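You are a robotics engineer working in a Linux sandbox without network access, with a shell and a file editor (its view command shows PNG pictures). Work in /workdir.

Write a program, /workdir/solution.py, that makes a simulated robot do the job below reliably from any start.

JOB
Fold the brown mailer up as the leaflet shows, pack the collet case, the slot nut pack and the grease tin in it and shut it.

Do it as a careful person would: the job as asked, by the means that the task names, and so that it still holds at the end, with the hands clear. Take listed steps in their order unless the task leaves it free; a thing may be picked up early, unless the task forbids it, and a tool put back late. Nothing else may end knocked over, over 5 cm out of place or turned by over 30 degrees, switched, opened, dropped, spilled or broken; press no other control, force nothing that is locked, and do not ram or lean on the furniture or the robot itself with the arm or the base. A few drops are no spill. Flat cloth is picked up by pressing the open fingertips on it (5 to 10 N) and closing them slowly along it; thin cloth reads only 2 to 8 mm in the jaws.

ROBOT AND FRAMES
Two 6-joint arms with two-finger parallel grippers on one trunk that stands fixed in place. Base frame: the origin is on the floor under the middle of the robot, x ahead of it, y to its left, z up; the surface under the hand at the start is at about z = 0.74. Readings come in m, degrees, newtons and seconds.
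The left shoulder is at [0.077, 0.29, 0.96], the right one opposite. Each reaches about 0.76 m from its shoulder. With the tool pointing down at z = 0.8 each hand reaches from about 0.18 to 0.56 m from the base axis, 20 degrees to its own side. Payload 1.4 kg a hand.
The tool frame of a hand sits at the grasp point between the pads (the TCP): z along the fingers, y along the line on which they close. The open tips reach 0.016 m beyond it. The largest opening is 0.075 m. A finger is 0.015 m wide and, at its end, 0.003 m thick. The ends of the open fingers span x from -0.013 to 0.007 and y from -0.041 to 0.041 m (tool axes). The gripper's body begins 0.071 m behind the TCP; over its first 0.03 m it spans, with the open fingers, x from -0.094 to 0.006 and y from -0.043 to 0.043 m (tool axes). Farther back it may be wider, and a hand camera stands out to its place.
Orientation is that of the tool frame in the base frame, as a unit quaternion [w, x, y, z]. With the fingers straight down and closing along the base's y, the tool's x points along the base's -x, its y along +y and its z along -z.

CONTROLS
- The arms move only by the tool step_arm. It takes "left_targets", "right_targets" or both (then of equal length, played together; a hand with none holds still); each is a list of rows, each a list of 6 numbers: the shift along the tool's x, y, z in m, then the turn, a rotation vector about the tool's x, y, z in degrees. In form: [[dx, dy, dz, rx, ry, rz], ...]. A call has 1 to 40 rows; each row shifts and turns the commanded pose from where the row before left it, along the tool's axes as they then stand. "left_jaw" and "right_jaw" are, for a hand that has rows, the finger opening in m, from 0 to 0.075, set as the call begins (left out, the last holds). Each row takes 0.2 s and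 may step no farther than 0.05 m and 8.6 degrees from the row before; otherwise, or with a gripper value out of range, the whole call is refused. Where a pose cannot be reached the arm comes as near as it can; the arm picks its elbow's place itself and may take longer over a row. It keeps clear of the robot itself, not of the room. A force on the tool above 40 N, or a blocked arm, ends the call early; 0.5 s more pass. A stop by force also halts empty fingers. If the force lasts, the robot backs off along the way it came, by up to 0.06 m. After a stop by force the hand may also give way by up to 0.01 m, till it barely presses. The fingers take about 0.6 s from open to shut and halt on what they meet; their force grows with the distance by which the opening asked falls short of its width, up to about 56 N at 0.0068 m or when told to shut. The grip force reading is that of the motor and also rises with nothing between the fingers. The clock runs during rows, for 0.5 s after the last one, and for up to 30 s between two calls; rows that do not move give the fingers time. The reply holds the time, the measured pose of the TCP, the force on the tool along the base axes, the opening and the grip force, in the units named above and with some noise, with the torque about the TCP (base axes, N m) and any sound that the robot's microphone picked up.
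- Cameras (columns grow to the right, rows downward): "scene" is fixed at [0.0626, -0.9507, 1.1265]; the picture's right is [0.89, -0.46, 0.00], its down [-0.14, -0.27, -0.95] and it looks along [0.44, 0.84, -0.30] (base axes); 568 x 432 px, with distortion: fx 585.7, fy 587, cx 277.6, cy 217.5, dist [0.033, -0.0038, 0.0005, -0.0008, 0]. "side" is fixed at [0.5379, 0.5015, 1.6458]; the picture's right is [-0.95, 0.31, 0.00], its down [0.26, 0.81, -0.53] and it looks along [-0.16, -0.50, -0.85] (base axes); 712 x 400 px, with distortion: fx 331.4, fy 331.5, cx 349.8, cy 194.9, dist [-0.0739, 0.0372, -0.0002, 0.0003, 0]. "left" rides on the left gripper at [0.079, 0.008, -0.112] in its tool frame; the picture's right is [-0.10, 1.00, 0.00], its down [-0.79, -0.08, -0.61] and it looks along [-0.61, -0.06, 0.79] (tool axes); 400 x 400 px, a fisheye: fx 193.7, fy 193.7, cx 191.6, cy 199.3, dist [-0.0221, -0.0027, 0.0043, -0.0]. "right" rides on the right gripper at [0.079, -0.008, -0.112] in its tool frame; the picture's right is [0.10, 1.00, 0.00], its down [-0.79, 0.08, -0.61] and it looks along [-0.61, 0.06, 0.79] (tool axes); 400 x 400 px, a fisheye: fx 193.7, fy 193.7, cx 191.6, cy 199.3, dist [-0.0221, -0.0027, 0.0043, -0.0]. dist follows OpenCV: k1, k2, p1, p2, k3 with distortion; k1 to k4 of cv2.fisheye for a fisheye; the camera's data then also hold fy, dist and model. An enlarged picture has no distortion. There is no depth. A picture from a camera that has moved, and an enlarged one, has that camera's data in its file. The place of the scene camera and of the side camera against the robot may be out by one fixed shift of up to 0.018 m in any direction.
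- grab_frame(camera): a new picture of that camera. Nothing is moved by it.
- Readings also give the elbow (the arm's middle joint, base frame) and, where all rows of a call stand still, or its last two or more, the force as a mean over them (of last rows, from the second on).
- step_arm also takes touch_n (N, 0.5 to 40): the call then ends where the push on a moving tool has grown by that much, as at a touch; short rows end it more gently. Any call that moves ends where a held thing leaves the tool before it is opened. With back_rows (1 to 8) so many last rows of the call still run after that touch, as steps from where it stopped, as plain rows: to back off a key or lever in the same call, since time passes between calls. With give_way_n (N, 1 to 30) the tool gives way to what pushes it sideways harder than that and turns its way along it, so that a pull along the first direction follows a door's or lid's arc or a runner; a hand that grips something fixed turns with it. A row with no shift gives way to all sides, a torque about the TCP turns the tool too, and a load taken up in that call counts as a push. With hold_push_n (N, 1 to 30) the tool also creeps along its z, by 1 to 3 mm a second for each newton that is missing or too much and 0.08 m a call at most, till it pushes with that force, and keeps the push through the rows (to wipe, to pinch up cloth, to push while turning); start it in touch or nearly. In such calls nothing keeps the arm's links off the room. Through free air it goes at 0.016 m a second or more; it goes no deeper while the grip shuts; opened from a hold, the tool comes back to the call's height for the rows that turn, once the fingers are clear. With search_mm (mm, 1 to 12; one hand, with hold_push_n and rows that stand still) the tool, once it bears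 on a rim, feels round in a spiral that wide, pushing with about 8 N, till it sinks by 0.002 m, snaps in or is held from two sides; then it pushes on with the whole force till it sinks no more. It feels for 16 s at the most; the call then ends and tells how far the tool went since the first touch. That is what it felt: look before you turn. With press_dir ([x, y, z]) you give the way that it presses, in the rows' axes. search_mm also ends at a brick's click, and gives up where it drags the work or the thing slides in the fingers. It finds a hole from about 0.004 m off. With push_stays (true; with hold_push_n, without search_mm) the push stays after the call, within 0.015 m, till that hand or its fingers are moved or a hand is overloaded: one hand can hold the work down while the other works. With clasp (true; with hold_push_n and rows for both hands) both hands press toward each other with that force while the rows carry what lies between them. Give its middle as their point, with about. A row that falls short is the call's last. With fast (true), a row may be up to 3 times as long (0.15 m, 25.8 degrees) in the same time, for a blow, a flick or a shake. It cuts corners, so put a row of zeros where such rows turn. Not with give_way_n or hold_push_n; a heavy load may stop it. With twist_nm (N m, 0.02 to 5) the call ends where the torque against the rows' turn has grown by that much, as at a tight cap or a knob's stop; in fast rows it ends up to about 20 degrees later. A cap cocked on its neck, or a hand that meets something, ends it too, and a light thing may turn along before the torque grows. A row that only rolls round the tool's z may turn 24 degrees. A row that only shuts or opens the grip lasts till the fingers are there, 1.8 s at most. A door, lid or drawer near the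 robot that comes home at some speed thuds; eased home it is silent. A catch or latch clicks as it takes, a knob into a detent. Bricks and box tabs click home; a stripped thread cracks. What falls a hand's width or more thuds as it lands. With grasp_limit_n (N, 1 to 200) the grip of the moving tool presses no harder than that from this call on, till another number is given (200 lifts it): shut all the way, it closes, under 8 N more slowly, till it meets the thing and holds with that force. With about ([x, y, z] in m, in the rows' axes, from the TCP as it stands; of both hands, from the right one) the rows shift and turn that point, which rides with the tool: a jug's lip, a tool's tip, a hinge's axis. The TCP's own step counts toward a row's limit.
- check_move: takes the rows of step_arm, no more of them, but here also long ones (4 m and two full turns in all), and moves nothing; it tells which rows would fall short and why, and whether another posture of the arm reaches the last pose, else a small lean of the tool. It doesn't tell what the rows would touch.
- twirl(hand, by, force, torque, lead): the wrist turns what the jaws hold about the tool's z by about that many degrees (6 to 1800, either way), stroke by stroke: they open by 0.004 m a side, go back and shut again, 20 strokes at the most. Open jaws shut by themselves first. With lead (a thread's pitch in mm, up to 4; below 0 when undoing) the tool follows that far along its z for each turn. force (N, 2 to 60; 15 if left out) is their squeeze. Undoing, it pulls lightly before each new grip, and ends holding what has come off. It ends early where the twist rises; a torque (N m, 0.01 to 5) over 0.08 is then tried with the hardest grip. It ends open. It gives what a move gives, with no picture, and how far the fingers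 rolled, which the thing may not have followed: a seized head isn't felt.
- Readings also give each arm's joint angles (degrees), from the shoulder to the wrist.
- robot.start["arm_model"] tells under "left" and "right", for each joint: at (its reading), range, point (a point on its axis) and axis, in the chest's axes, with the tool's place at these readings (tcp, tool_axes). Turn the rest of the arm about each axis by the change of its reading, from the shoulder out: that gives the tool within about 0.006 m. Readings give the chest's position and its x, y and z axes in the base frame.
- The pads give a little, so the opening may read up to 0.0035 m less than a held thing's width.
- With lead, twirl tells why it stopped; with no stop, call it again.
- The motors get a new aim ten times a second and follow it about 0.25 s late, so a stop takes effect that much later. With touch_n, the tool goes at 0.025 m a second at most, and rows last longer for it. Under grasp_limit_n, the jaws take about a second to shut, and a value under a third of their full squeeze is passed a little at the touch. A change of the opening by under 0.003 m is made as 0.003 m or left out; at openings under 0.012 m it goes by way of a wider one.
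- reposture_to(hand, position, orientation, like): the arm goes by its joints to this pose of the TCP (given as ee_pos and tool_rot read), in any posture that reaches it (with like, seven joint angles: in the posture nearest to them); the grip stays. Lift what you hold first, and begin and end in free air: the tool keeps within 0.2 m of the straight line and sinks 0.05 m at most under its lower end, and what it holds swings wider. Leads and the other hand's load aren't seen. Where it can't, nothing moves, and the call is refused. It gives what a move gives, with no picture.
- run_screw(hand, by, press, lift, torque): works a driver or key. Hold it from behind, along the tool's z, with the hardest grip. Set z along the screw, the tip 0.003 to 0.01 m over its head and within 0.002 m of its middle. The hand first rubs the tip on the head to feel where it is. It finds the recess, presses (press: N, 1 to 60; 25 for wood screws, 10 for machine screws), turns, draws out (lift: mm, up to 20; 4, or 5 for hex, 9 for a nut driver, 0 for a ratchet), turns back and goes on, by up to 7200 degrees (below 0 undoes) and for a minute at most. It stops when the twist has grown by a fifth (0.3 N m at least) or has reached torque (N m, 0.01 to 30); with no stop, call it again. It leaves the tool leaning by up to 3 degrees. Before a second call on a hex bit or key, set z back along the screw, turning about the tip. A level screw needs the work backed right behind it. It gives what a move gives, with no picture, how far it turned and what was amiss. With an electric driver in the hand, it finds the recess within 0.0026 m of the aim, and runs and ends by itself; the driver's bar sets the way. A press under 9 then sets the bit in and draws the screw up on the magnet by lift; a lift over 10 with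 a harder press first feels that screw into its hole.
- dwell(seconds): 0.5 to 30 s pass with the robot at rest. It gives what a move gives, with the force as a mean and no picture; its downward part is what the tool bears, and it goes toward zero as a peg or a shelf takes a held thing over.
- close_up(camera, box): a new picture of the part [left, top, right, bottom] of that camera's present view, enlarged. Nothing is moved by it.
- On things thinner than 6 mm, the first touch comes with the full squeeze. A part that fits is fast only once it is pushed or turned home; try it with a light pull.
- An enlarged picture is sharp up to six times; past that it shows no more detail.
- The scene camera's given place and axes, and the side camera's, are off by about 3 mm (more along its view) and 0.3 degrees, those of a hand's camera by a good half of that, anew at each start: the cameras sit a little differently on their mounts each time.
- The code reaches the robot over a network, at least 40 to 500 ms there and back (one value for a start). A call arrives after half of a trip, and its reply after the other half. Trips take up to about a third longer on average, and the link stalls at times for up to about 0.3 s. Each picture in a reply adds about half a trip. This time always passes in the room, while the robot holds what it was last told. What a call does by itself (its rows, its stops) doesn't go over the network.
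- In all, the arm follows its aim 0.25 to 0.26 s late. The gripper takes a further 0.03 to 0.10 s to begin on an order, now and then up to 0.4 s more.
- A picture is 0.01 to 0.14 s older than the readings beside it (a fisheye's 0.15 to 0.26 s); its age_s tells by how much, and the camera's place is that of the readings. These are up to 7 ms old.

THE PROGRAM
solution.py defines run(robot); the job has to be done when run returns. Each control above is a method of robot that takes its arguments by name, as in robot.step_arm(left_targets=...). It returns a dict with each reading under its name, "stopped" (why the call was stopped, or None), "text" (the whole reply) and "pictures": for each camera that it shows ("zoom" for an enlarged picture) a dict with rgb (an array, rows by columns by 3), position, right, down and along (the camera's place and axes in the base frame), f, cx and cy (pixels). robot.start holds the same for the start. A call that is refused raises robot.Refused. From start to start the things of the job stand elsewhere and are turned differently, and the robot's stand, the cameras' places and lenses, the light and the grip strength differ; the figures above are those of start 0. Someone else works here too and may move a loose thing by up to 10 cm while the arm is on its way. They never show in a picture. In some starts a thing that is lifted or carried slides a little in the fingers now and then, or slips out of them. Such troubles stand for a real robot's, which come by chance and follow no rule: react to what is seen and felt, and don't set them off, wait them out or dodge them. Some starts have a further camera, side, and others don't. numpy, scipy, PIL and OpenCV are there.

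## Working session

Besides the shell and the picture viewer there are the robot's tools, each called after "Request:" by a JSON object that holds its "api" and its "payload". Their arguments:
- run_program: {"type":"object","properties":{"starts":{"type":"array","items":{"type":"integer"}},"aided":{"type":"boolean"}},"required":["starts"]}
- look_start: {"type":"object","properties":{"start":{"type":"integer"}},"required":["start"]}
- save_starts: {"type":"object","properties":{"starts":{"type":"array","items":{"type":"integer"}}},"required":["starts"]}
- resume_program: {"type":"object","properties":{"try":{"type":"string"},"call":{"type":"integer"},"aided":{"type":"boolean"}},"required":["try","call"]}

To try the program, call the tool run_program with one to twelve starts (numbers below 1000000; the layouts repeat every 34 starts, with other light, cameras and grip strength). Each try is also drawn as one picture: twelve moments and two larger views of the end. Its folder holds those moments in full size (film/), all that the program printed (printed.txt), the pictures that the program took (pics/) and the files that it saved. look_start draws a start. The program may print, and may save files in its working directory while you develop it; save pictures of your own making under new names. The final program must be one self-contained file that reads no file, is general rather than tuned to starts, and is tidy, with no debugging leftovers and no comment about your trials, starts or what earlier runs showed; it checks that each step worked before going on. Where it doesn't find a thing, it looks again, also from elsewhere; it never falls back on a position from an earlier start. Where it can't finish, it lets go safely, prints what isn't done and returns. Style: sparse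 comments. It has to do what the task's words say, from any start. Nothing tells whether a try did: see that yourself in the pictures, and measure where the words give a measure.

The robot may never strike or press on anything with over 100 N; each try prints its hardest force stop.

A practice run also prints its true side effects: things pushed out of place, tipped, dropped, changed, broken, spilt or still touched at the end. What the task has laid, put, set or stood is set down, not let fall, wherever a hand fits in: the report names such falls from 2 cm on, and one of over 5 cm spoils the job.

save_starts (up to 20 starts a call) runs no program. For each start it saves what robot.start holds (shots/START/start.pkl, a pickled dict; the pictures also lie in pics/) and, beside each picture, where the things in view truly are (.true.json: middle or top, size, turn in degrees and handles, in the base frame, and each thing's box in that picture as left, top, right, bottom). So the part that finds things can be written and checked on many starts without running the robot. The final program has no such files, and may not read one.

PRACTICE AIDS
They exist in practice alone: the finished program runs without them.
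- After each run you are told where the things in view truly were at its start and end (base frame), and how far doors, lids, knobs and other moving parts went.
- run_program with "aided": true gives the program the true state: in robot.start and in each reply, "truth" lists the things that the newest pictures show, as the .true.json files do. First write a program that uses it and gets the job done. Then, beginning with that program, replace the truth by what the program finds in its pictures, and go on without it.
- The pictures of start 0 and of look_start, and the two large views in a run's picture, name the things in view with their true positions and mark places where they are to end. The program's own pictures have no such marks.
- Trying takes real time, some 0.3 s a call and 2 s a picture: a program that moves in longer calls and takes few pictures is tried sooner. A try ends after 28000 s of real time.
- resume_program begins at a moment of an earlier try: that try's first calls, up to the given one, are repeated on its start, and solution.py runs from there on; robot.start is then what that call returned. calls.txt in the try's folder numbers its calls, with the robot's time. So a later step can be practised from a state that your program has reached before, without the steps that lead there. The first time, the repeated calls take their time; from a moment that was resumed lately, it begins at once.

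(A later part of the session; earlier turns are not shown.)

```bash
cd /workdir; cat src/i_close.py; cat dev/x6.py; cat dev/b.sh; wc -l src/*
```

```text
# ---------------------------------------------------------------- shutting
# Tuck flap, push on it, draw along it.
FLAP_BEND = ((2, 3, 0), (12, 6.2, .8), (25, 6.5, .8), (40, 6.5, .5), (70, 6.2, 0), (82, 5.7, .6))
# Lid, tuck flap, push on the flap, push on the lid.
FLAP_IN = ((52, 86, 5.7, 3), (53, 102, 6, 4.5), (54, 118, 6.2, 5.5), (62, 116, 5.8, 6.5),
           (68, 110, 5.6, 6.5), (72, 105, 5.4, 6.5))


class Closer(Packer):
    def on_lid(self, arm, lid, push=0., gap=0, draw=0.):
        """Fingertips on the outside of the lid."""
        return self.on_panel(arm, 'lid', {'back': 90, 'lid': lid}, (30, 157, -4 - gap),
                             lean(165, 42, 175), CORNER, A([0, draw, push]), True)

    def on_flap(self, lid, tuck, push=0., gap=0, draw=0.):
        """The left fingertips on the outside of the tuck flap, as square to it as the wrist allows."""
        R = Rx(np.clip(lid + tuck - 90, -22, 42)) @ lean(180, np.interp(tuck, (0, 50), (36, 24)), 180)
        return self.on_panel(self.left, 'tuck', {'back': 90, 'lid': lid, 'tuck': tuck}, (-35, 246, -2.5 - gap + .5 * push),
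                             R, CORNER, A([0, draw, push]), True)

    def approach_flap(self, lid, tuck):
        self.rig.swing({self.left: self.at(self.left, (-150, -10, 190), lean(172, 40, 180), CORNER)}, {self.left: 0})
        self.rig.move(self.left, self.on_flap(38, tuck / 2, 0, 22), self.on_flap(lid, tuck), speed=60, rest=0)

    def raise_lid(self):
        """Lift a lid whose flap has stayed outside, with a finger under the flap, and bend the flap anew."""
        rig, (L, R), lid, tuck = self.rig, self.arms, self.angles['lid'], min(self.angles['tuck'], 60)

        def pose(lid, push=0., gap=0, out=0):
            return self.on_panel(L, 'tuck', {'back': 90, 'lid': lid, 'tuck': tuck}, (-40 - out, 243, 6 + gap),
                                 ACROSS, TIP - UP * 9, -push * UP, True)

        self.travel({L: pose(lid, 0, 6, 90), R: self.shim(R, 60, 30)}, {L: 0, R: 0})
        rig.move(R, self.shim(R, 12, 8), self.shim(R, 12), self.shim(R, 12, 0, 10), speed=30)
        rig.move(L, pose(lid, 0, 6), *(pose(a, 1) for a in np.linspace(lid, min(lid, 64), 2)), speed=60)
        tell(self, 'raised', L)
        rig.move(L, pose(66, 0, 4), pose(66, 0, 8, 100), speed=60)
        tell(self, 'off', L)
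        self.approach_flap(50, tuck - 8)
        rig.move(L, *(self.on_flap(51, *stage) for stage in ((60, 2), (76, 4), (100, 5.5, 0, 1), (125, 5.5, 0, 1.5))), speed=35)
        tell(self, 'bent', L, CORNER)
        rig.wait(8)
        rig.move(L, self.on_flap(51, 105, 3), self.on_flap(51, 84, 1.5), speed=35)
        tell(self, 'bent', L, CORNER)
        rig.move(R, self.shim(R, 12), self.shim(R, 14, 4), self.shim(R, 50, 10), speed=40)

    def tuck_wings(self):
        """Each hand pinches a wing, turns it in and tips the lid, which comes to rest on the right fingers."""
        rig, (L, R), back, start = self.rig, self.arms, self.angles['back'], self.angles['lid']

        def pose(arm, lid, wing, draw=0, out=0, aside=0, skew=54):
            way, wing = A([cos(skew), -sin(skew), 0]), max(wing, min(self.angles['wing' + END[arm.side]], 80))
            spot = (-108, 180, -aside) - unit((1, -1, 0)) * out
            pose = self.on_panel(arm, 'wingL', {'back': back, 'lid': lid, 'wingL': wing}, spot, aim(way, A([0, -1, 0])))
            pose.push += self.axes @ Rx(lid) @ A([0, -.9, -.6]) * draw
            return pose

        def let_go(arm):
            rig.move(arm, pose(arm, 40, 87), jaw=18, rest=3)
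            rig.move(arm, pose(arm, 39, 87, 0, 30, 0, 58), pose(arm, 25, 80, 0, 45, 50, 62), speed=60)

        self.travel({arm: pose(arm, start, 0, 0, 60) for arm in self.arms}, {arm: 36 for arm in self.arms})
        self.both(pose, (start, 0), speed=60)
        for arm in self.arms:
            rig.settle(arm)
        self.both(pose, (start, 0), jaws={arm: 0 for arm in self.arms}, rest=4)
        tell(self, 'pinched', L)
        tell(self, 'pinched', R)
        self.both(pose, (min(start, 3), 30), (3, 60), (6, 91, .6), speed=60)
        tell(self, 'over', L)
        for arm in self.arms:
            self.still_pinched(arm)
        self.both(pose, (14, 91, 1), (41, 91, 1), speed=40)
        tell(self, 'tipped', L)
        rig.wait(4)
        rig.lines({R: [pose(R, 41, 90, 2)], L: [pose(L, 40, 88)]}, speed=40)
        let_go(L)
        self.approach_flap(38, 0)
        rig.lines({R: [pose(R, 41, 88)], L: [self.on_flap(41, 2, 1.8)]}, speed=25)
        let_go(R)
        tell(self, 'off', L, CORNER)
        rig.swing({R: self.shim(R, 70, 40)}, {R: 0})
        rig.move(R, self.shim(R, 30, 4), speed=60)
        rig.settle(R)
        rig.move(R, self.shim(R, 0, 3), self.shim(R), self.shim(R, 0, 0, 6), speed=30)
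        tell(self, 'shim', R, TIP - UP * 9)

    def bend_flap(self):
        """Bend the flap while the lid rests on the right fingers, then draw these out."""
        rig, (L, R) = self.rig, self.arms
        for tuck, push, draw in FLAP_BEND:
            rig.move(L, self.on_flap(51, tuck, push, 0, draw), speed=35)
        rig.move(R, self.shim(R), self.shim(R, 5, 3), self.shim(R, 50, 10), speed=40)
        tell(self, 'unshim', L, CORNER)

    def press_home(self, share):
        """Hold the flap bent in while the other hand presses the lid down."""
        rig, (L, R) = self.rig, self.arms
        rig.swing({R: self.at(R, (-150, 40, 125), lean(165, 42, 175), CORNER)})
        rig.move(R, self.on_lid(R, 50, 0, 20), self.on_lid(R, 50), speed=60)
        for lid, tuck, push, press in FLAP_IN:
            rig.lines({L: [self.on_flap(lid, tuck, push * share)], R: [self.on_lid(R, lid, press * share, 0, 1)]}, speed=30)
            tell(self, f'{lid} {tuck}', L, CORNER)
        rig.move(L, self.on_flap(72, 103), self.on_flap(66, 100, 0, 25), self.on_flap(60, 90, 0, 60), speed=40)
        tell(self, 'off', R, CORNER)
        for step in ((80, 8), (90, 12), (90, 20)):
            rig.move(R, self.on_lid(R, *step), speed=30)
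            tell(self, f'{step}', R, CORNER)
        rig.wait(8)
        rig.move(R, self.on_lid(R, 90), self.on_lid(R, 90, 0, 50), speed=30)
        tell(self, 'off')

    def shut(self):
        def reached(*angles):
            expected.update(zip(('lid', 'tuck', 'wingL', 'wingR'), angles))

        def step():
            again = self.angles['lid'] > 35
            if again:
                reached((55, 15), (self.angles['tuck'], 10), (87, 4), (87, 4))
                self.raise_lid()
            else:
                self.square_box()
                reached((20, 15), (0, 6), (50, 20), (50, 20))
                self.tuck_wings()
                reached((50, 15), (40, 20), (87, 4), (87, 4))
                self.bend_flap()
            reached((60, 20), (50, 20), (87, 4), (87, 4))
            self.press_home(.75 if again else 1)
            reached((90, 8), (90, 20), (90, 0), (90, 0))

        expected = {}
        self.attempt('shutting the lid', step, expected, lambda: self.stand(78, 'lid') and self.stand(65, 'tuck'), 4)
        if len(self.locked) < 2:
            raise Trouble('a side wall is no longer locked')
ALONG_LID, SCALE, BIAS = 28, 1.7, (0, 0, 0)
def on_lid(self, arm, lid, push=0., gap=0, draw=0.):
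    return self.on_panel(arm, 'lid', {'back': 90, 'lid': lid}, (30, 107 + ALONG_LID, -4 - gap), lean(165, 42, 175), CORNER, A([0, draw, push * (SCALE if push < 10 else 1.3)]), True)
Closer.on_lid = on_lid
_bend = Closer.bend_flap
def bend(self):
    self.centre = self.centre + BIAS; _bend(self)
Closer.bend_flap = bend
_tell = tell
def tell(job, tag='', arm=None, at=TIP):
    R = job.right
    _tell(job, tag + (f' R{job.local(R, CORNER).round().astype(int)}{(-R.force @ job.axes).round().astype(int)}' if tag[:1].isdigit() else ''), arm, at)
def run(robot):
    global _print
    p = _print; _print = lambda *a, **k: p(*a, **k) if 'file' in k else None
    Closer.raise_lid = lambda self: sys.exit()
    play(robot, 'z', '160_start378', 'p', fresh=False)
#!/bin/bash
cd /workdir; cat src/*.py dev/aid.py "$@" > solution.py; python3 -m py_compile solution.py && echo ok
   155 src/a_geom.py
    49 src/b_model.py
   255 src/c_robot.py
   341 src/d_vision.py
   219 src/e_job.py
   351 src/f_move.py
   463 src/g_fold.py
    64 src/h_pack.py
   137 src/i_close.py
    23 src/j_main.py
  2057 total
```

```bash
cd /workdir; cat dev/aid.py; cat src/j_main.py
```

```text
# ---------------------------------------------------------------- practice aids
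import pickle, json, time
np.set_printoptions(precision=1, suppress=True, linewidth=200)
SHORT = {'front wall': 'front', 'back wall': 'back', 'lid': 'lid', 'tuck flap': 'tuck'}
for _w, _e in (('left', 'L'), ('right', 'R')):
    SHORT.update({f'{_w} front ear': 'front ear' + _e, f'{_w} back ear': 'back ear' + _e, f'{_w} lid wing': 'wing' + _e,
                  f'{_w} outer wall': 'outer' + _e, f'{_w} wall top': 'top' + _e, f'{_w} inner wall': 'inner' + _e})
def true_state(reading):
    th = {t['name']: t for t in reading.get('truth', [])}; m = th.get('brown mailer')
    ang = {SHORT[n[13:]]: t['now'] for n, t in th.items() if 'now' in t and n[13:] in SHORT}
    if m is None: return None, None, ang, th
    c = A(m['centre']) * 1000 - TABLE; yaw = m['yaw']; fr = panel_frames(ang); num = 0
    for n, t in th.items():
        k = SHORT.get(n[13:])
        if k and 'pivot' in t and k[:3] in ('out', 'top') and (k[0] == 'o' or 'outer' + k[-1] in ang):
            R, s = fr[k]; l = R @ [*PANELS[k][1], 0] + s; d = A(t['pivot']) * 1000 - TABLE - c
            num += complex(d[0], d[1]) * complex(l[0], l[1]).conjugate()
    if abs(num) > 1e4: yaw = yaw + np.clip(wrap(np.degrees(np.angle(num)) - yaw), -.5, .5)
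    B = Rz(yaw); loc = lambda n, k: (A(th['brown mailer ' + n][k]) * 1000 - TABLE - A([c[0], c[1], 0])) @ B
    for w, sg in (('back', 1), ('front', -1)):
        for e in ('left', 'right'):
            if w not in ang and f'brown mailer {e} {w} ear' in th:
                a = A(th[f'brown mailer {e} {w} ear']['axis']) @ B * (1 if e == 'left' else -1); ang[w] = np.degrees(np.arctan2(a[2] * sg, a[1]))
    for e in ('left', 'right'):
        if f'brown mailer {e} lid wing' in th:
            a = A(th[f'brown mailer {e} lid wing']['axis']) @ B * (1 if e == 'left' else -1); tot = np.degrees(np.arctan2(a[2], a[1]))
            if 'back' in ang and 'lid' not in ang: ang['lid'] = wrap(tot - ang['back'])
            if 'lid' in ang and 'back' not in ang: ang['back'] = wrap(tot - ang['lid'])
    return c, yaw, dict(sorted(ang.items(), key=lambda i: NAMES.index(i[0]))), th
def tell(job, tag='', arm=None, at=TIP, last={}):
    c, yaw, ang, th = true_state(job.rig.reading); s = ''
    if arm is not None: s = f' at {job.local(arm, A(at, float)).round().astype(int)} F {(-arm.force @ job.axes * [arm.side, 1, 1]).round().astype(int)} w{arm.width:.1f}'
    print(f'[{job.rig.n}] {tag}{s} |', '' if c is None else f'{c[0]:.0f},{c[1]:.0f} y{yaw:.1f} t{th["brown mailer"]["tilt"]}',
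          ' '.join(f"{k.replace('front ear', 'fe').replace('back ear', 'be')}={v:.0f}" for k, v in ang.items() if abs(v - last.get(k, 0)) > 1.2)); last.update({k: v for k, v in ang.items() if abs(v - last.get(k, 0)) > 1.2})
def see(job):
    c, yaw, ang, th = true_state(job.rig.reading)
    if c is not None: job.centre, job.axes = A([c[0], c[1], 0]), Rz(yaw)
    job.angles.update(ang)
    for t in job.things:
        if t.name in th: t.place, t.yaw = (A(th[t.name]['centre']) * 1000 - TABLE) * [1, 1, 0], th[t.name]['yaw']
def where(job):
    c, yaw, ang, th = true_state(job.rig.reading); c, B = (job.centre, job.axes) if c is None else (c * [1, 1, 0], Rz(yaw))
    return {t.name[:4]: ((((A(th[t.name]['centre']) * 1000 - TABLE) - c) @ B).round().astype(int).tolist(), th[t.name]['tilt']) for t in job.things if t.name in th}
_call = Rig.call; NEAR = []; JOB = []
_row = Arm.row
def _watched(self, q, *a):
    if JOB and JOB[0].bench:
        c, r = hull(self.side, q + self.fix[:6], self.jaw); g = JOB[0].bench.room(c) - r; NEAR.append((g.min(), self.name, g.argmin()))
    return _row(self, q, *a)
Arm.row = _watched
def _counted(self, control, **k):
    r = _call(self, control, **k); self.n += 1
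    if 'left_ee_pos' in r: self.reading = r
    if NEAR:
        g, name, i = min(NEAR); NEAR.clear()
        if g < 6: print(f'  [{self.n}] near {name} sphere {i} {g:.0f}')
    if r.get('stopped'): print(f'  [{self.n}] stopped:', r['stopped'][:110])
    odd = [l for l in r.get('text', '').split('\n') if l.strip() and not l.startswith(('t:', 'left_', 'right_', 'chest', 'left joints allow', 'right joints allow', 'truth', 'stops so far'))]
    if odd and control not in ('close_up', 'grab_frame') and not r.get('stopped') and (control != 'check_move' or 'fall short' in r['text'] or 'heard' in r['text']): print(f'  [{self.n}] text:', ' / '.join(odd).replace('out of reach, approached as far as the arm can', 'short')[:200])
    snd = [l for l in r.get('text', '').split('\n') if re.search('click|sound|thud|hear', l)]
    if snd and r.get('stopped'): print(f'  [{self.n}] SOUND', snd[0][:100])
    self.bad += bool(r.get('stopped') or 'out of reach' in r.get('text', '') or 'fall short' in r.get('text', ''))
    if self.bad > 14: raise SystemExit
    return r
Rig.call = _counted; Rig.n = 0; Rig.bad = 0
def snap(job, cam='scene', P=(0, 30, 50), half=170, name=None):
    c = job.cams.get(cam) or job.cams['scene']; cam = cam if cam in job.cams else 'scene'
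    d = (job.centre + job.axes @ A(P, float) + TABLE) / 1000 - c['position']; z = d @ c['along']
    x = d @ c['right'] / z * c['f'] + c['cx']; y = d @ c['down'] / z * c['f'] + c['cy']; r = half / 1000 / z * c['f']; H, W = c['rgb'].shape[:2]
    im = job.rig.call('close_up', camera=cam, box=[int(max(0, x - r)), int(max(0, y - r * .75)), int(min(W, x + r)), int(min(H, y + r * .75))])['pictures']['zoom']['rgb']
    job.snaps.append(cv2.putText(cv2.resize(im, (480, 360), interpolation=cv2.INTER_AREA), f'{job.rig.n} {name or ""}', (4, 16), 0, .55, (255, 255, 0), 1))
    S = job.snaps + [job.snaps[0] * 0] * (-len(job.snaps) % 3)
    cv2.imwrite('snaps.png', np.vstack([np.hstack(S[i:i + 3]) for i in range(0, len(S), 3)])[..., ::-1])
def save(job, tag):
    d = dict(arms=[{k: v for k, v in a.__dict__.items() if k != 'sent'} for a in job.arms], things=[t.__dict__ for t in job.things], bench=job.bench.__dict__, n=job.rig.n, cams=job.cams,
             rest={k: v for k, v in job.__dict__.items() if k in ('state', 'work_area', 'gauge', 'slips')})
    pickle.dump(d, open(f'state_{tag}.pkl', 'wb')); print(f'== saved {tag} at call {job.rig.n} t={job.rig.reading["t"]:.0f}')
def begin(robot, run=None, tag=None):
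    st = robot.start
    if run: robot.start = pickle.load(open('/workdir/shots/9/start.pkl', 'rb'))
    job = Closer(robot); job.rig.reading = st; JOB.append(job); job.snaps = []; job.gauge = np.zeros(3); job.cams = {k: v for k, v in st.get('pictures', {}).items() if k in ('scene', 'side')}
    if run:
        d = pickle.load(open(f'/workdir/runs/{run}/state_{tag}.pkl', 'rb')); job.rig.n = d['n']; job.cams = d['cams']; job.rig.reading = robot.start = st
        for o, v in zip([*job.arms, *job.things], d['arms'] + d['things']): o.__dict__.update(v)
        for a, v in zip(job.arms, d['arms']): a.balance = v.get('balance')
        job.bench = Bench.__new__(Bench); job.bench.__dict__.update(d['bench']); job.__dict__.update(d['rest']); job.locate(job.state); job.choose_stations()
        job.locked = {a for a in job.arms if job.side_angles(a).sum() > 255}
        if 'left_ee_pos' in st:
            for a in job.arms: a.read(st)
    return job
def compare(job, tag='seen'):
    c, yaw, ang, th = true_state(job.rig.reading)
    if c is None: return print(f'[{job.rig.n}] {tag}', job.state[:3], {k: round(v) for k, v in job.angles.items() if abs(v) > 3})
    e = job.state[:3] - (*c[:2], yaw); e[2] = wrap(e[2])
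    print(f'[{job.rig.n}] {tag} {job.state[:3]} err {e}', ' '.join(f"{k.replace('front ear', 'fe').replace('back ear', 'be')}={v:.0f}/{job.angles[k]:.0f}" for k, v in ang.items() if abs(v - job.angles[k]) > 3))
def spy(cls, name, after):
    f = getattr(cls, name)
    def g(self, *a, **k):
        r = f(self, *a, **k); after(self, r, *a); return r
    setattr(cls, name, g)
def _found(job, r, t, arm=None):
    th = true_state(job.rig.reading)[3]
    if arm and t.name in th: print(f'[{job.rig.n}] {t.name[:6]} {t.place[:2]} err {t.place[:2] - A(th[t.name]["centre"][:2]) * 1000} {0 if t.round else wrap(2 * (t.yaw - th[t.name]["yaw"])) / 2:.0f}')
spy(Job, 'inspect', lambda job, r, *a: compare(job)); spy(Mover, 'find', _found)
spy(Mover, 'drag', lambda job, r, c, d, p: tell(job, f'drag {c[0][:, :2].round().astype(int).tolist()} {d} {p[0]} -> {p[-1]}'))
def zoom(job, arm, P, half, size=720):
    c = job.rig.call('grab_frame', camera=arm.name)['pictures'][arm.name]
    d = (job.centre + job.axes @ A(P, float) + TABLE) / 1000 - c['position']; x, y, z = d @ c['right'], d @ c['down'], d @ c['along']
    r = np.hypot(x, y); th = np.arctan2(r, z); u, v = c['cx'] + c['f'] * th * x / r, c['cy'] + c['f'] * th * y / r; h = half / 1000 / np.linalg.norm(d) * c['f']
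    im = job.rig.call('close_up', camera=arm.name, box=[int(max(0, u - h)), int(max(0, v - h)), int(min(400, u + h)), int(min(400, v + h))])['pictures']['zoom']
    job.zooms = getattr(job, 'zooms', []) + [cv2.resize(im['rgb'], (size, size))]; cv2.imwrite('zooms.png', np.hstack(job.zooms)[..., ::-1]); return im
STAGES = dict(s='survey', a='arrange', f='fold_front', b='fold_back', e='fold_ears', w='fold_sides', p='pack', z='shut')
def play(robot, stages='safbewpz', run=None, tag=None, fresh=True):
    import traceback
    job = begin(robot, run, tag)
    try:
        if run and fresh:
            for a in job.arms: a.reset(); a.adrift = True
            job.inspect()
        for k in stages:
            getattr(job, STAGES[k])()
            if k == 's': compare(job); job.choose_stations(); print('stations', *(s.goal for s in job.stations))
            save(job, k)
        if 'z' in stages: job.back_off(); job.withdraw()
    except Exception as e:
        print('FAILED', repr(e), [(f.name, f.lineno) for f in traceback.extract_tb(e.__traceback__)][1:]); tell(job)
    except SystemExit: print('too many stops')
    sys.stdout.flush(); open('log.txt', 'w').write(''.join(LOG)); _print(''.join(LOG[-3:])[-400:])
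    return job
import sys, builtins, io
LOG = []; _print = builtins.print
def print(*a, **k):
    b = io.StringIO(); _print(*a, **k, file=b); LOG.append(b.getvalue()); open('log.txt', 'a').write(b.getvalue())
def follow(job, base={}):
    c, yaw, ang, th = true_state(job.rig.reading); now = A([c[0], c[1], yaw]); base.setdefault('d', job.state[:3] - now)
    job.locate(np.r_[now + base['d'], job.state[3:]])
def fine(job, arm, tag):
    ang = true_state(job.rig.reading)[2]; e = END[arm.side]; o, t, i = (ang.get(k + e, np.nan) for k in SIDE)
    u = -93.2 - 53.1 * cos(o) - 6.8 * cos(o + t) - 54.4 * cos(o + t + i); z = 1.5 + 53.1 * sin(o) + 6.8 * sin(o + t) + 54.4 * sin(o + t + i)
    print(f'[{job.rig.n}] {tag} at {job.local(arm).round().astype(int)} Fz{-arm.force[2]:.0f} w{arm.width:.1f} g{job.rig.reading[arm.name + "_gripper_force"]} | {o} {t} {i} tab {u:.2f} {z:.2f} f{ang.get("front", 0):.0f} b{ang.get("back", 0):.0f}')
def verbose(lo=0, hi=9999, pics=True):
    c0 = Rig.call
    def c(self, control, **k):
        r = c0(self, control, **k)
        if control not in ('grab_frame', 'close_up', 'check_move') and lo <= self.n <= hi:
            print(self.n, control[:4], [len(v) for v in k.values() if isinstance(v, list)], *(f'{a.name[0]} F{a.force.round().astype(int)} p{a.point().round().astype(int)} q{a.q.round().astype(int)}' for a in self.arms if a.name + '_targets' in k or r['stopped']))
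        if pics and control == 'step_arm' and (r['stopped'] or 'leant' in r['text']):
            ims = []
            for cam in ('scene', 'side'):
                with suppress(Exception): ims.append(cv2.resize(self.robot.grab_frame(camera=cam)['pictures'][cam]['rgb'], (640, 440)))
            cv2.imwrite(f'stop{self.n}.png', np.hstack(ims)[..., ::-1])
            if lo <= self.n <= hi: raise SystemExit
        return r
    Rig.call = c


def run(robot):
    job = Closer(robot)
    steps = {'finding the mailer': job.survey,
             'bringing it into place': job.arrange,
             'raising the front wall': job.fold_front,
             'raising the back wall': job.fold_back,
             'folding the ears in': job.fold_ears,
             'rolling the side walls in': job.fold_sides,
             'packing the things': job.pack,
             'shutting the lid': job.shut}
    try:
        for what, step in list(steps.items()):
            step()
            del steps[what]
        print('The mailer is folded, packed and shut.')
    except Exception as trouble:
        print(f'Stopped: {trouble}. Not done: {", ".join(steps)}.')
    if job.bench:
        for leave in (job.back_off, job.withdraw):
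            with suppress(Trouble):
                leave()
```

```bash
cd /workdir; cat src/e_job.py; grep -n "def square_box" -A48 src/g_fold.py; grep -n "def shim" -A14 src/g_fold.py
```

```text
# ---------------------------------------------------------------- the job: where things are, and looking at them
# Poses near the mailer are written for the left hand in the mailer's frame and mirrored for the right.
CORNER = A([6, 0, 16.])
ALONG = A([1, 0, 0.])
MIDDLE = A([0, 45, 0.])
END = {LEFT: 'L', RIGHT: 'R'}
SIGHTS = ((180, 30, -90, 380), (-90, 25, -90, 360), (225, 45, 300, 340), (170, 55, 250, 330), (180, 50, 180, 330),
          (150, 40, 170, 330), (200, 12, 200, 290), (-90, 35, 180, 340), (-20, 20, -90, 280), (200, 25, 320, 300))


def flat(x, y, yaw):
    return np.r_[x, y, yaw, np.zeros(len(CREASES))]


class Job:
    def __init__(self, robot):
        self.rig = Rig(robot)
        self.arms = self.left, self.right = self.rig.arms
        self.views = [View(arm, robot.start['pictures'][arm.name]) for arm in self.arms]
        self.things = [Thing('collet case', 'blue', (64, 42, 20), (49, -3), -10),
                       Thing('slot nut pack', 'white', (56, 38, 22), (-51, -5), 10),
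                       Thing('grease tin', 'red', (44, 44, 19), (-2, -12), 0)]
        self.bench, self.work_area, self.aimed = None, None, None
        self.stations, self.slips, self.locked = (), [], set()

    def locate(self, state):
        self.state, self.centre, self.axes = np.r_[state[:2], wrap(state[2]), state[3:]], A([*state[:2], 0]), Rz(state[2])
        self.angles = dict(zip(CREASES, state[3:]))
        points = rims(state)[0]
        self.raised = points[points[:, 2] > 10]

    def other(self, arm):
        return self.right if arm is self.left else self.left

    def at(self, arm, place, R, at=TIP, push=NO_FORCE):
        axes, hand = self.axes * [arm.side, 1, 1], A([1, arm.side, 1])
        return Pose(self.centre + axes @ place, axes @ R * hand, at * hand, axes @ push)

    def local(self, arm, at=TIP):
        return (arm.point(at * A([1, arm.side, 1])) - self.centre) @ self.axes * [arm.side, 1, 1]

    def on_panel(self, arm, name, angles, place, R, at=TIP, push=NO_FORCE, upright=False):
        """A pose given in the flat frame of a panel; an upright hand does not turn with the panel."""
        turn, shift = panel_frames(angles)[name]
        return self.at(arm, turn @ place + shift, R if upright else turn @ R, at, turn @ push)

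    def shift(self, arm, *steps, **options):
        """Let off any push, then move the hand on by these steps without turning it."""
        p, R = arm.pose(arm.goal)
        places = p + R @ TIP + np.cumsum([(0, 0, 0), *steps], 0) * [arm.side, 1, 1] @ self.axes.T
        if arm.push.any():
            with suppress(Trouble):
                self.rig.move(arm, Pose(places[0], R), rest=0)
        self.rig.move(arm, *(Pose(place, R) for place in places[1:]), **options)

    def both(self, pose, *stages, **options):
        self.rig.lines({arm: [pose(arm, *stage) for stage in stages] for arm in self.arms}, **options)

    def gaps(self, arm, q, jaw=75, floor=-20, things=()):
        """Least distances of the hand from the room, the robot's mounting plate, the floor, raised panels and things."""
        centres, radii = hull(arm.side, q, jaw)
        x, _, z = centres.T
        # The robot keeps its gripper's body well off the plate; its wrist may pass over it.
        plate = np.hypot(np.maximum(x - 150, 0), np.maximum(abs(z - 130) - 35, 0)) + np.r_[11 * [0], -44, 4 * [999]]
        points = np.vstack([self.raised, *(thing.points() for thing in things), UP * 9999])
        loose = np.linalg.norm(centres[:, None] - points, axis=2).min(1)
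        return (A([self.bench.room(centres), plate, z - floor, loose]) - radii).min(1)

    def ease(self, arm, pose, **more):
        """How freely the arm takes a pose: its room in mm, or twice its leeway in degrees if that is less."""
        q = inverse(arm.side, *pose.tool())
        q = q - arm.fix[:6]
        return 2 * leeway(q) if leeway(q) < -5 else min(2 * leeway(q), *self.gaps(arm, q + arm.fix[:6], **more))

    def room(self, arm, pose, jaw=75):
        centres, radii = hull(arm.side, inverse(arm.side, *pose.tool()), jaw)
        return (self.bench.room(centres) - radii).min()

    def rest(self, arm):
        return Pose((300, 330 * arm.side, 205), lean(180, 0, 180))

    def travel(self, goals, jaws=None, rest=1):
        """Swing through free air, by way of higher or nearer poses where the direct way is not free."""
        def lack(arm, *poses):
            joints = [arm.goal + arm.fix[:6], *(inverse(arm.side, *pose.tool()) for pose in poses)]
            gaps = A([self.gaps(arm, q, floor=25) for a, b in zip(joints, joints[1:]) for q in np.linspace(a, b, 11)])
            return max(0, *np.minimum(gaps[[0, -1]].min(0) - 3, 20) - gaps.min(0), *(-leeway(q) - 4 for q in joints[1:-1]))

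        for arm, goal in goals.items():
            p, R = arm.pose(arm.goal)
            up, back = (Pose(p + step, R, np.zeros(3)) for step in (UP * 50, UP * 50 - ALONG * 70))
            over, short = (Pose(goal.place + step, goal.R, goal.at) for step in (UP * 50, UP * 50 - ALONG * 70))
            ways = sorted((first + middle + last for middle in ((), (self.rest(arm),)) for last in ((), (over,), (short,))
                           for first in ((), (up,), (back,))), key=len)
            way = next((way for way in ways if not lack(arm, *way, goal)), None)
            for pose in min(ways, key=lambda way: lack(arm, *way, goal)) if way is None else way:
                self.rig.swing({arm: pose})
        self.rig.swing(goals, jaws, rest)

    def withdraw(self):
        self.travel({arm: self.rest(arm) for arm in self.arms}, {arm: 75 for arm in self.arms})

    def look(self, arm):
        return View(arm, self.rig.call('grab_frame', camera=arm.name)['pictures'][arm.name])

    def sight(self, arm, target, toward, tilt, camera, distance):
        """A pose from which the hand's camera sees the target above its fingers."""
        R = Rz(-90) * [arm.side, 1, 1] @ lean(toward, tilt, camera) * [1, arm.side, 1]
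        return Pose(target, R, arm.mount[0] + A([-.39, 0, .92]) * distance)

    def tour(self, arm):
        """Views of the flat mailer from as many postures of one arm as the room allows."""
        target, views = np.clip(self.centre + self.axes @ MIDDLE, (330, -50, 0), (430, 120, 0)), []
        for sight in SIGHTS:
            steps = (0, 0, 0), (-40, 0, 0), (40, 0, 0), (0, 60, 0), (-40, 60, 0), (-80, 30, 0)
            poses = (self.sight(arm, target + step, *sight) for step in steps)
            pose = next((pose for pose in poses if self.ease(arm, pose, floor=40) > 18 and self.room(arm, pose) > 50), None)
            if pose:
                with suppress(Trouble):
                    self.travel({arm: pose}, rest=2)
                    arm.learn_lag()
                    views.append(self.look(arm))
        self.travel({arm: self.rest(arm)})
        return views

    def look_from_both_sides(self, nearer=0):
        middle, poses = np.clip(self.centre + self.axes @ MIDDLE, (370, -60, 0), (450, 140, 0)), {}
        for arm in self.arms:
            R = askew(90 * arm.side, 30, 180, 8)
            choice = [Pose(middle + (x - nearer, arm.side * 205, 190), R) for x in (25, 0, -25, -50, -75, -100)]
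            poses[arm] = max(choice, key=lambda pose: min(self.ease(arm, pose), 20))
        self.travel(poses, {arm: 75 for arm in poses}, rest=2)
        return [self.look(arm) for arm in poses]

    def survey(self):
        """Find the bench and the mailer, and calibrate both arms on the flat mailer."""
        try:
            self.bench = Bench(self.views)
        except Trouble:
            self.rig.swing({arm: self.rest(arm) for arm in self.arms}, rest=2)
            self.views += [self.look(arm) for arm in self.arms]
            self.bench = Bench(self.views)
        for tries_left in (2, 1, 0):
            self.locate(find_flat_mailer(self.views))
            self.withdraw()
            self.views += self.tour(self.left) + self.tour(self.right) + self.look_from_both_sides()
            state = self.state.copy()
            good = calibrate(self.views, state)
            tell(self, f'good {[int(view in good) for view in self.views]}')
            # The last look of the left hand agrees only if the mailer has lain still all along.
            if min(sum(view.arm is arm for view in good) for arm in self.arms) > 3 and (self.views[-2] in good or not tries_left):
                self.locate(state)
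                self.bench = Bench(self.views)
                return
            for arm in self.arms:
                arm.fix = np.zeros(18)
            self.views = self.look_from_both_sides(40)
        raise Trouble('the flat mailer is not seen well enough to calibrate the arms')

    def inspect(self, changed=None):
        """Look from both sides and fit the mailer; `changed` gives the expected angle and its spread for creases just worked."""
        before, guess, spread = self.state, self.state.copy(), np.r_[8, 8, 4, np.full(len(CREASES), 2.)]
        for name, (angle, doubt) in (changed or {}).items():
            guess[3 + CREASES.index(name)], spread[3 + CREASES.index(name)] = angle, doubt
        self.locate(guess)
        for nearer in (0, 50, 25):
            try:
                self.views = self.look_from_both_sides(nearer)
            except Trouble as trouble:
                print(f'looking at the mailer: {trouble}')
                self.back_off()
                continue
            for start, doubt in self.hunches(guess, spread):
                state, wrong = fit_mailer(self.views, start, doubt, np.r_[start[:3], before[3:]])
                tell(self, f'fit {wrong:.3f}') if wrong > .008 else 0
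                if wrong < .015:
                    return self.locate(state)
        self.locate(before)
        raise Trouble('the mailer does not look as it should')

    def hunches(self, guess, spread):
        """Where to start fitting the mailer, and how freely: as expected first, then ever farther afield."""
        yield guess, spread
        if abs(guess[3:]).max() < 30:
            yield np.r_[find_flat_mailer(self.views)[:3], guess[3:]], np.maximum(spread, 4)
        yield guess, np.r_[48, 48, 24, spread[3:]]
        yield guess, np.r_[24, 24, 12, np.where(spread[3:] > 0, np.maximum(2 * spread[3:], 12), 0)]

    def back_off(self):
        """Let go and draw both hands out of the work."""
        for arm in sorted(self.arms, key=lambda arm: np.linalg.norm(arm.push)):
            arm.goal, arm.push = arm.q, NO_FORCE
            if arm.point()[2] < 170 or self.gaps(arm, arm.q).min() < 10:
                with suppress(Trouble):
                    self.rig.send({arm: [arm.row(arm.q)] * 4}, {arm: arm.width + 16})
                place, R = arm.point(), arm.pose()[1]
                back, out = -45 * R[:, 2], A([0, 50 * arm.side, 0])
                ways = [[Pose(place + step, R), Pose(place + step + UP * 60, R)]
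                        for step in (back, back / 2 + UP * 20, out + UP * 20, out + 30 * ALONG)]
                best = max(ways, key=lambda way: min(self.ease(arm, way[1]), self.ease(arm, way[0]) + 20, 15))
                with suppress(Trouble):
                    self.rig.move(arm, *best, speed=60)
            arm.adrift = True

    def attempt(self, what, step, expected, done, tries=3, needed=True):
        """Do a step and look at the mailer, again if need be, until the step's result shows."""
        for _ in range(tries):
            if done():
                return
            try:
                step()
            except Trouble as trouble:
                print(f'{what}: {trouble}')
                self.back_off()
            self.inspect(expected)
        if needed and not done():
            raise Trouble(f'{what} failed')
403:    def square_box(self):
404-        station = self.stations[2]
405-        self.attempt('squaring the box up', lambda: self.carry_box(station.goal), None,
406-                     lambda: station.suits(self.state), 2, needed=False)
407-
408-    def stand(self, least, *names):
409-        return all(self.angles[name] > least for name in names)
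410-
411-    def keep_upright(self, least):
412-        self.attempt('setting the walls upright', self.erect, {'back': (81, 6), 'front': (82, 6)},
413-                     lambda: self.stand(least, 'back', 'front'), 2, needed=False)
414-
415-    def fold_front(self):
416-        self.attempt('raising the front wall', self.raise_front, {'front': (82, 12), 'front earL': (0, 10)},
417-                     lambda: self.stand(70, 'front'), 7)
418-
419-    def fold_back(self):
420-        def step():
421-            self.square_up(self.stations[0])
422-            self.raise_back()
423-
424-        self.attempt('raising the back wall', step, {'back': (81, 12), 'lid': (0, 6), 'wingL': (0, 10)},
425-                     lambda: self.stand(70, 'back'), 7)
426-
427-    def fold_ears(self):
428-        def ear(arm, wall):
429-            return f'{wall} ear{END[arm.side]}'
430-
431-        def unfolded(arm):
432-            return [wall for wall in ('back', 'front') if not self.stand(least - 4 * (wall == 'front'), ear(arm, wall))]
433-
434-        def step(arm):
435-            self.square_up(self.stations[1])
436-            self.hold_base(self.other(arm))
437-            for wall in unfolded(arm):
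438-                self.fold_ear(arm, wall)
439-            self.leave_base(self.other(arm))
440-
441-        for least in (75, 75, 70, 65):
442-            for arm in self.arms:
443-                expected = {'back': (74, 6), 'front': (77, 6), **{ear(arm, wall): (82, 10) for wall in unfolded(arm)}}
444-                self.keep_upright(66)
445-                self.attempt('folding the ears in', lambda: step(arm), expected, lambda: not unfolded(arm), 1, needed=False)
446-            self.keep_upright(79)
447-            if not any(map(unfolded, self.arms)):
448-                return
449-        raise Trouble('the ears do not stay folded in')
450-
451-    def fold_sides(self):
252:    def shim(self, arm, out=0, height=0, push=0, v=-40):
253-        """Shut fingers laid across the top of a side wall."""
254-        return self.at(arm, (-85 - out, v, 59.5 + height), ACROSS, TIP - UP * 9, -push * UP)
255-
256-    def hold_wall(self, arm):
257-        """Bear on the top of a locked side; returns the holding pose."""
258-        poses = [self.shim(arm, 0, 0, push, 0) for push in (0, 3, 15)]
259-        self.travel({arm: self.shim(arm, 15, 35, 0, 0)}, {arm: 0})
260-        self.rig.move(arm, self.shim(arm, 0, 8, 0, 0), speed=60, rest=0)
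261-        self.rig.move(arm, *poses, speed=25)
262-        tell(self, 'wall held', arm, TIP - UP * 9)
263-        return poses[-1]
264-
265-    def seat_tabs(self, arm):
266-        """With the other hand already on its wall, press both sides down till their tabs are right through the slots."""
```

```bash
cd /workdir; cat dev/lid.py; python3 dev/lid.py 160 | cut -c1-260; grep -n "def carry_box" -A40 src/g_fold.py
```

```text
import re, sys, glob
for run in sys.argv[1:]:
  for d in sorted(glob.glob(f'/workdir/runs/{run}_*')):
    L = open(d + '/log.txt').read()
    if '== saved p' in L: L = L.split('== saved p')[1]
    elif 'pinched' not in L: continue
    st = {}; out = []; p0 = None
    for l in L.split('\n'):
        m = re.match(r'\[\d+\] (.*?)(?: at (\[.*?\]) F (\[.*?\]) w\S+)? \| (\d+),(-?\d+) y(\S+) t\d+ ?(.*)', l)
        if not m:
            e = re.search(r'err \[(.*?)\]', l)
            if e: out.append('err ' + ','.join(e[1].split())); break
            continue
        for k, v in re.findall(r'(\w+)=(-?\d+)', m[7]): st[k] = int(v)
        p = int(m[4]), int(m[5]), float(m[6])
        if m[1] == 'pinched': p0 = p; out = []
        if m[1] in ('tipped', 'shim', 'unshim', '53 102', '54 118', '62 116', '72 105'):
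            out.append(f"{m[1][:6]}:{st.get('lid')}/{st.get('tuck', 0)} d{p[0]-p0[0]},{p[2]-p0[2]:.0f}")
    print(d[-12:], ' '.join(out))
160_start375 tipped:36/0 d4,0 shim:36/6 d4,0 unshim:53/75 d4,0 53 102:54/93 d4,0 54 118:56/114 d4,0 62 116:61/119 d4,0 72 105:68/113 d4,0 err -7.9,2.8,0.4
160_start376 tipped:37/0 d3,-0 shim:37/6 d3,-0 unshim:54/75 d3,-0 53 102:56/94 d3,-0 54 118:56/117 d3,-0 62 116:61/122 d3,-0 72 105:70/115 d3,-0 err -10.8,-4.9,-0.7
160_start378 tipped:1/0 d4,1 shim:36/6 d4,1 unshim:56/69 d4,1 53 102:58/86 d4,0 54 118:64/87 d12,-2 62 116:71/79 d12,-3 72 105:80/68 d12,-3 err -12.4,5.4,0.8
160_start379 tipped:37/0 d1,-0 shim:37/6 d2,-1 unshim:53/77 d2,-0 53 102:53/97 d2,-1 54 118:54/118 d2,-1 62 116:60/123 d2,-1 72 105:66/119 d2,-1 err -3.7,3.7,0.5
160_start380 tipped:38/0 d3,-0 shim:38/6 d2,-1 unshim:53/81 d2,-1 53 102:54/99 d2,-1 54 118:56/120 d2,-1 62 116:60/127 d2,-1 72 105:69/120 d2,-1 err -5.5,10.8,1.8
160_start381 tipped:37/0 d4,2 shim:37/6 d5,1 unshim:53/72 d5,1 53 102:56/88 d5,1 54 118:56/109 d6,1 62 116:60/112 d6,1 72 105:68/108 d6,1 err -9.5,12.8,1.7
160_start382 tipped:36/0 d1,1 shim:37/6 d1,1 unshim:54/76 d1,1 53 102:54/99 d2,1 54 118:54/124 d2,1 62 116:58/130 d2,1 72 105:68/123 d2,1 err 3.8,-1.5,-0.6
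160_start387 tipped:38/0 d4,-0 shim:38/6 d3,0 unshim:52/82 d3,0 53 102:55/105 d3,0 54 118:55/122 d3,0 62 116:61/127 d3,0 72 105:69/119 d3,0 err -1.1,12.8,2.4
160_start396 tipped:36/0 d4,-1 shim:38/6 d4,-1 unshim:53/75 d4,-1 53 102:55/93 d4,-1 54 118:55/119 d4,-1 62 116:61/123 d4,-1 72 105:69/114 d4,-1 err -3.3,6.6,0.
160_start399 tipped:35/0 d1,-1 shim:35/6 d-2,1 unshim:53/82 d-2,1 53 102:55/101 d-2,1 54 118:55/124 d-2,1 62 116:60/129 d-2,1 72 105:68/123 d-2,1 err -2.4,3.7,0.4
160_start402 tipped:37/0 d4,0 shim:37/6 d4,-0 unshim:53/75 d4,-0 53 102:54/95 d5,-0 54 118:54/119 d5,-0 62 116:58/121 d5,-0 72 105:68/115 d5,-0 err -2.5,-0.2,0.1
160_start405 tipped:37/0 d3,0 shim:37/5 d2,1 unshim:53/80 d2,1 53 102:55/102 d2,1 54 118:55/124 d2,1 62 116:59/129 d2,1 72 105:68/123 d2,1 err -10.5,2.3,0.6
388:    def carry_box(self, goal):
389-        """Clasp the box low on its outer walls with shut fingers and slide it; gripping a wall would draw its tabs."""
390-        def pose(arm, u, z, push=0):
391-            return self.at(arm, (u, 3, z), Ry(-35) @ askew(180, 0, -90, 26), TIP, push * ALONG)
392-
393-        self.travel({arm: pose(arm, -135, 60) for arm in self.arms}, {arm: 0 for arm in self.arms})
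394-        self.both(pose, (-110, 16), speed=60)
395-        self.both(pose, (-97, 16, 1), (-97, 16, 5), speed=25)
396-        tell(self, 'clasped', self.left)
397-        tell(self, 'clasped', self.right)
398-        self.locate(np.r_[goal, self.state[3:]])
399-        self.both(pose, (-97, 16, 5), speed=30, rest=2)
400-        self.both(pose, (-97, 16), (-110, 18), (-135, 60), speed=50)
401-        tell(self, 'carried')
402-
403-    def square_box(self):
404-        station = self.stations[2]
405-        self.attempt('squaring the box up', lambda: self.carry_box(station.goal), None,
406-                     lambda: station.suits(self.state), 2, needed=False)
407-
408-    def stand(self, least, *names):
409-        return all(self.angles[name] > least for name in names)
410-
411-    def keep_upright(self, least):
412-        self.attempt('setting the walls upright', self.erect, {'back': (81, 6), 'front': (82, 6)},
413-                     lambda: self.stand(least, 'back', 'front'), 2, needed=False)
414-
415-    def fold_front(self):
416-        self.attempt('raising the front wall', self.raise_front, {'front': (82, 12), 'front earL': (0, 10)},
417-                     lambda: self.stand(70, 'front'), 7)
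418-
419-    def fold_back(self):
420-        def step():
421-            self.square_up(self.stations[0])
422-            self.raise_back()
423-
424-        self.attempt('raising the back wall', step, {'back': (81, 12), 'lid': (0, 6), 'wingL': (0, 10)},
425-                     lambda: self.stand(70, 'back'), 7)
426-
427-    def fold_ears(self):
428-        def ear(arm, wall):
```

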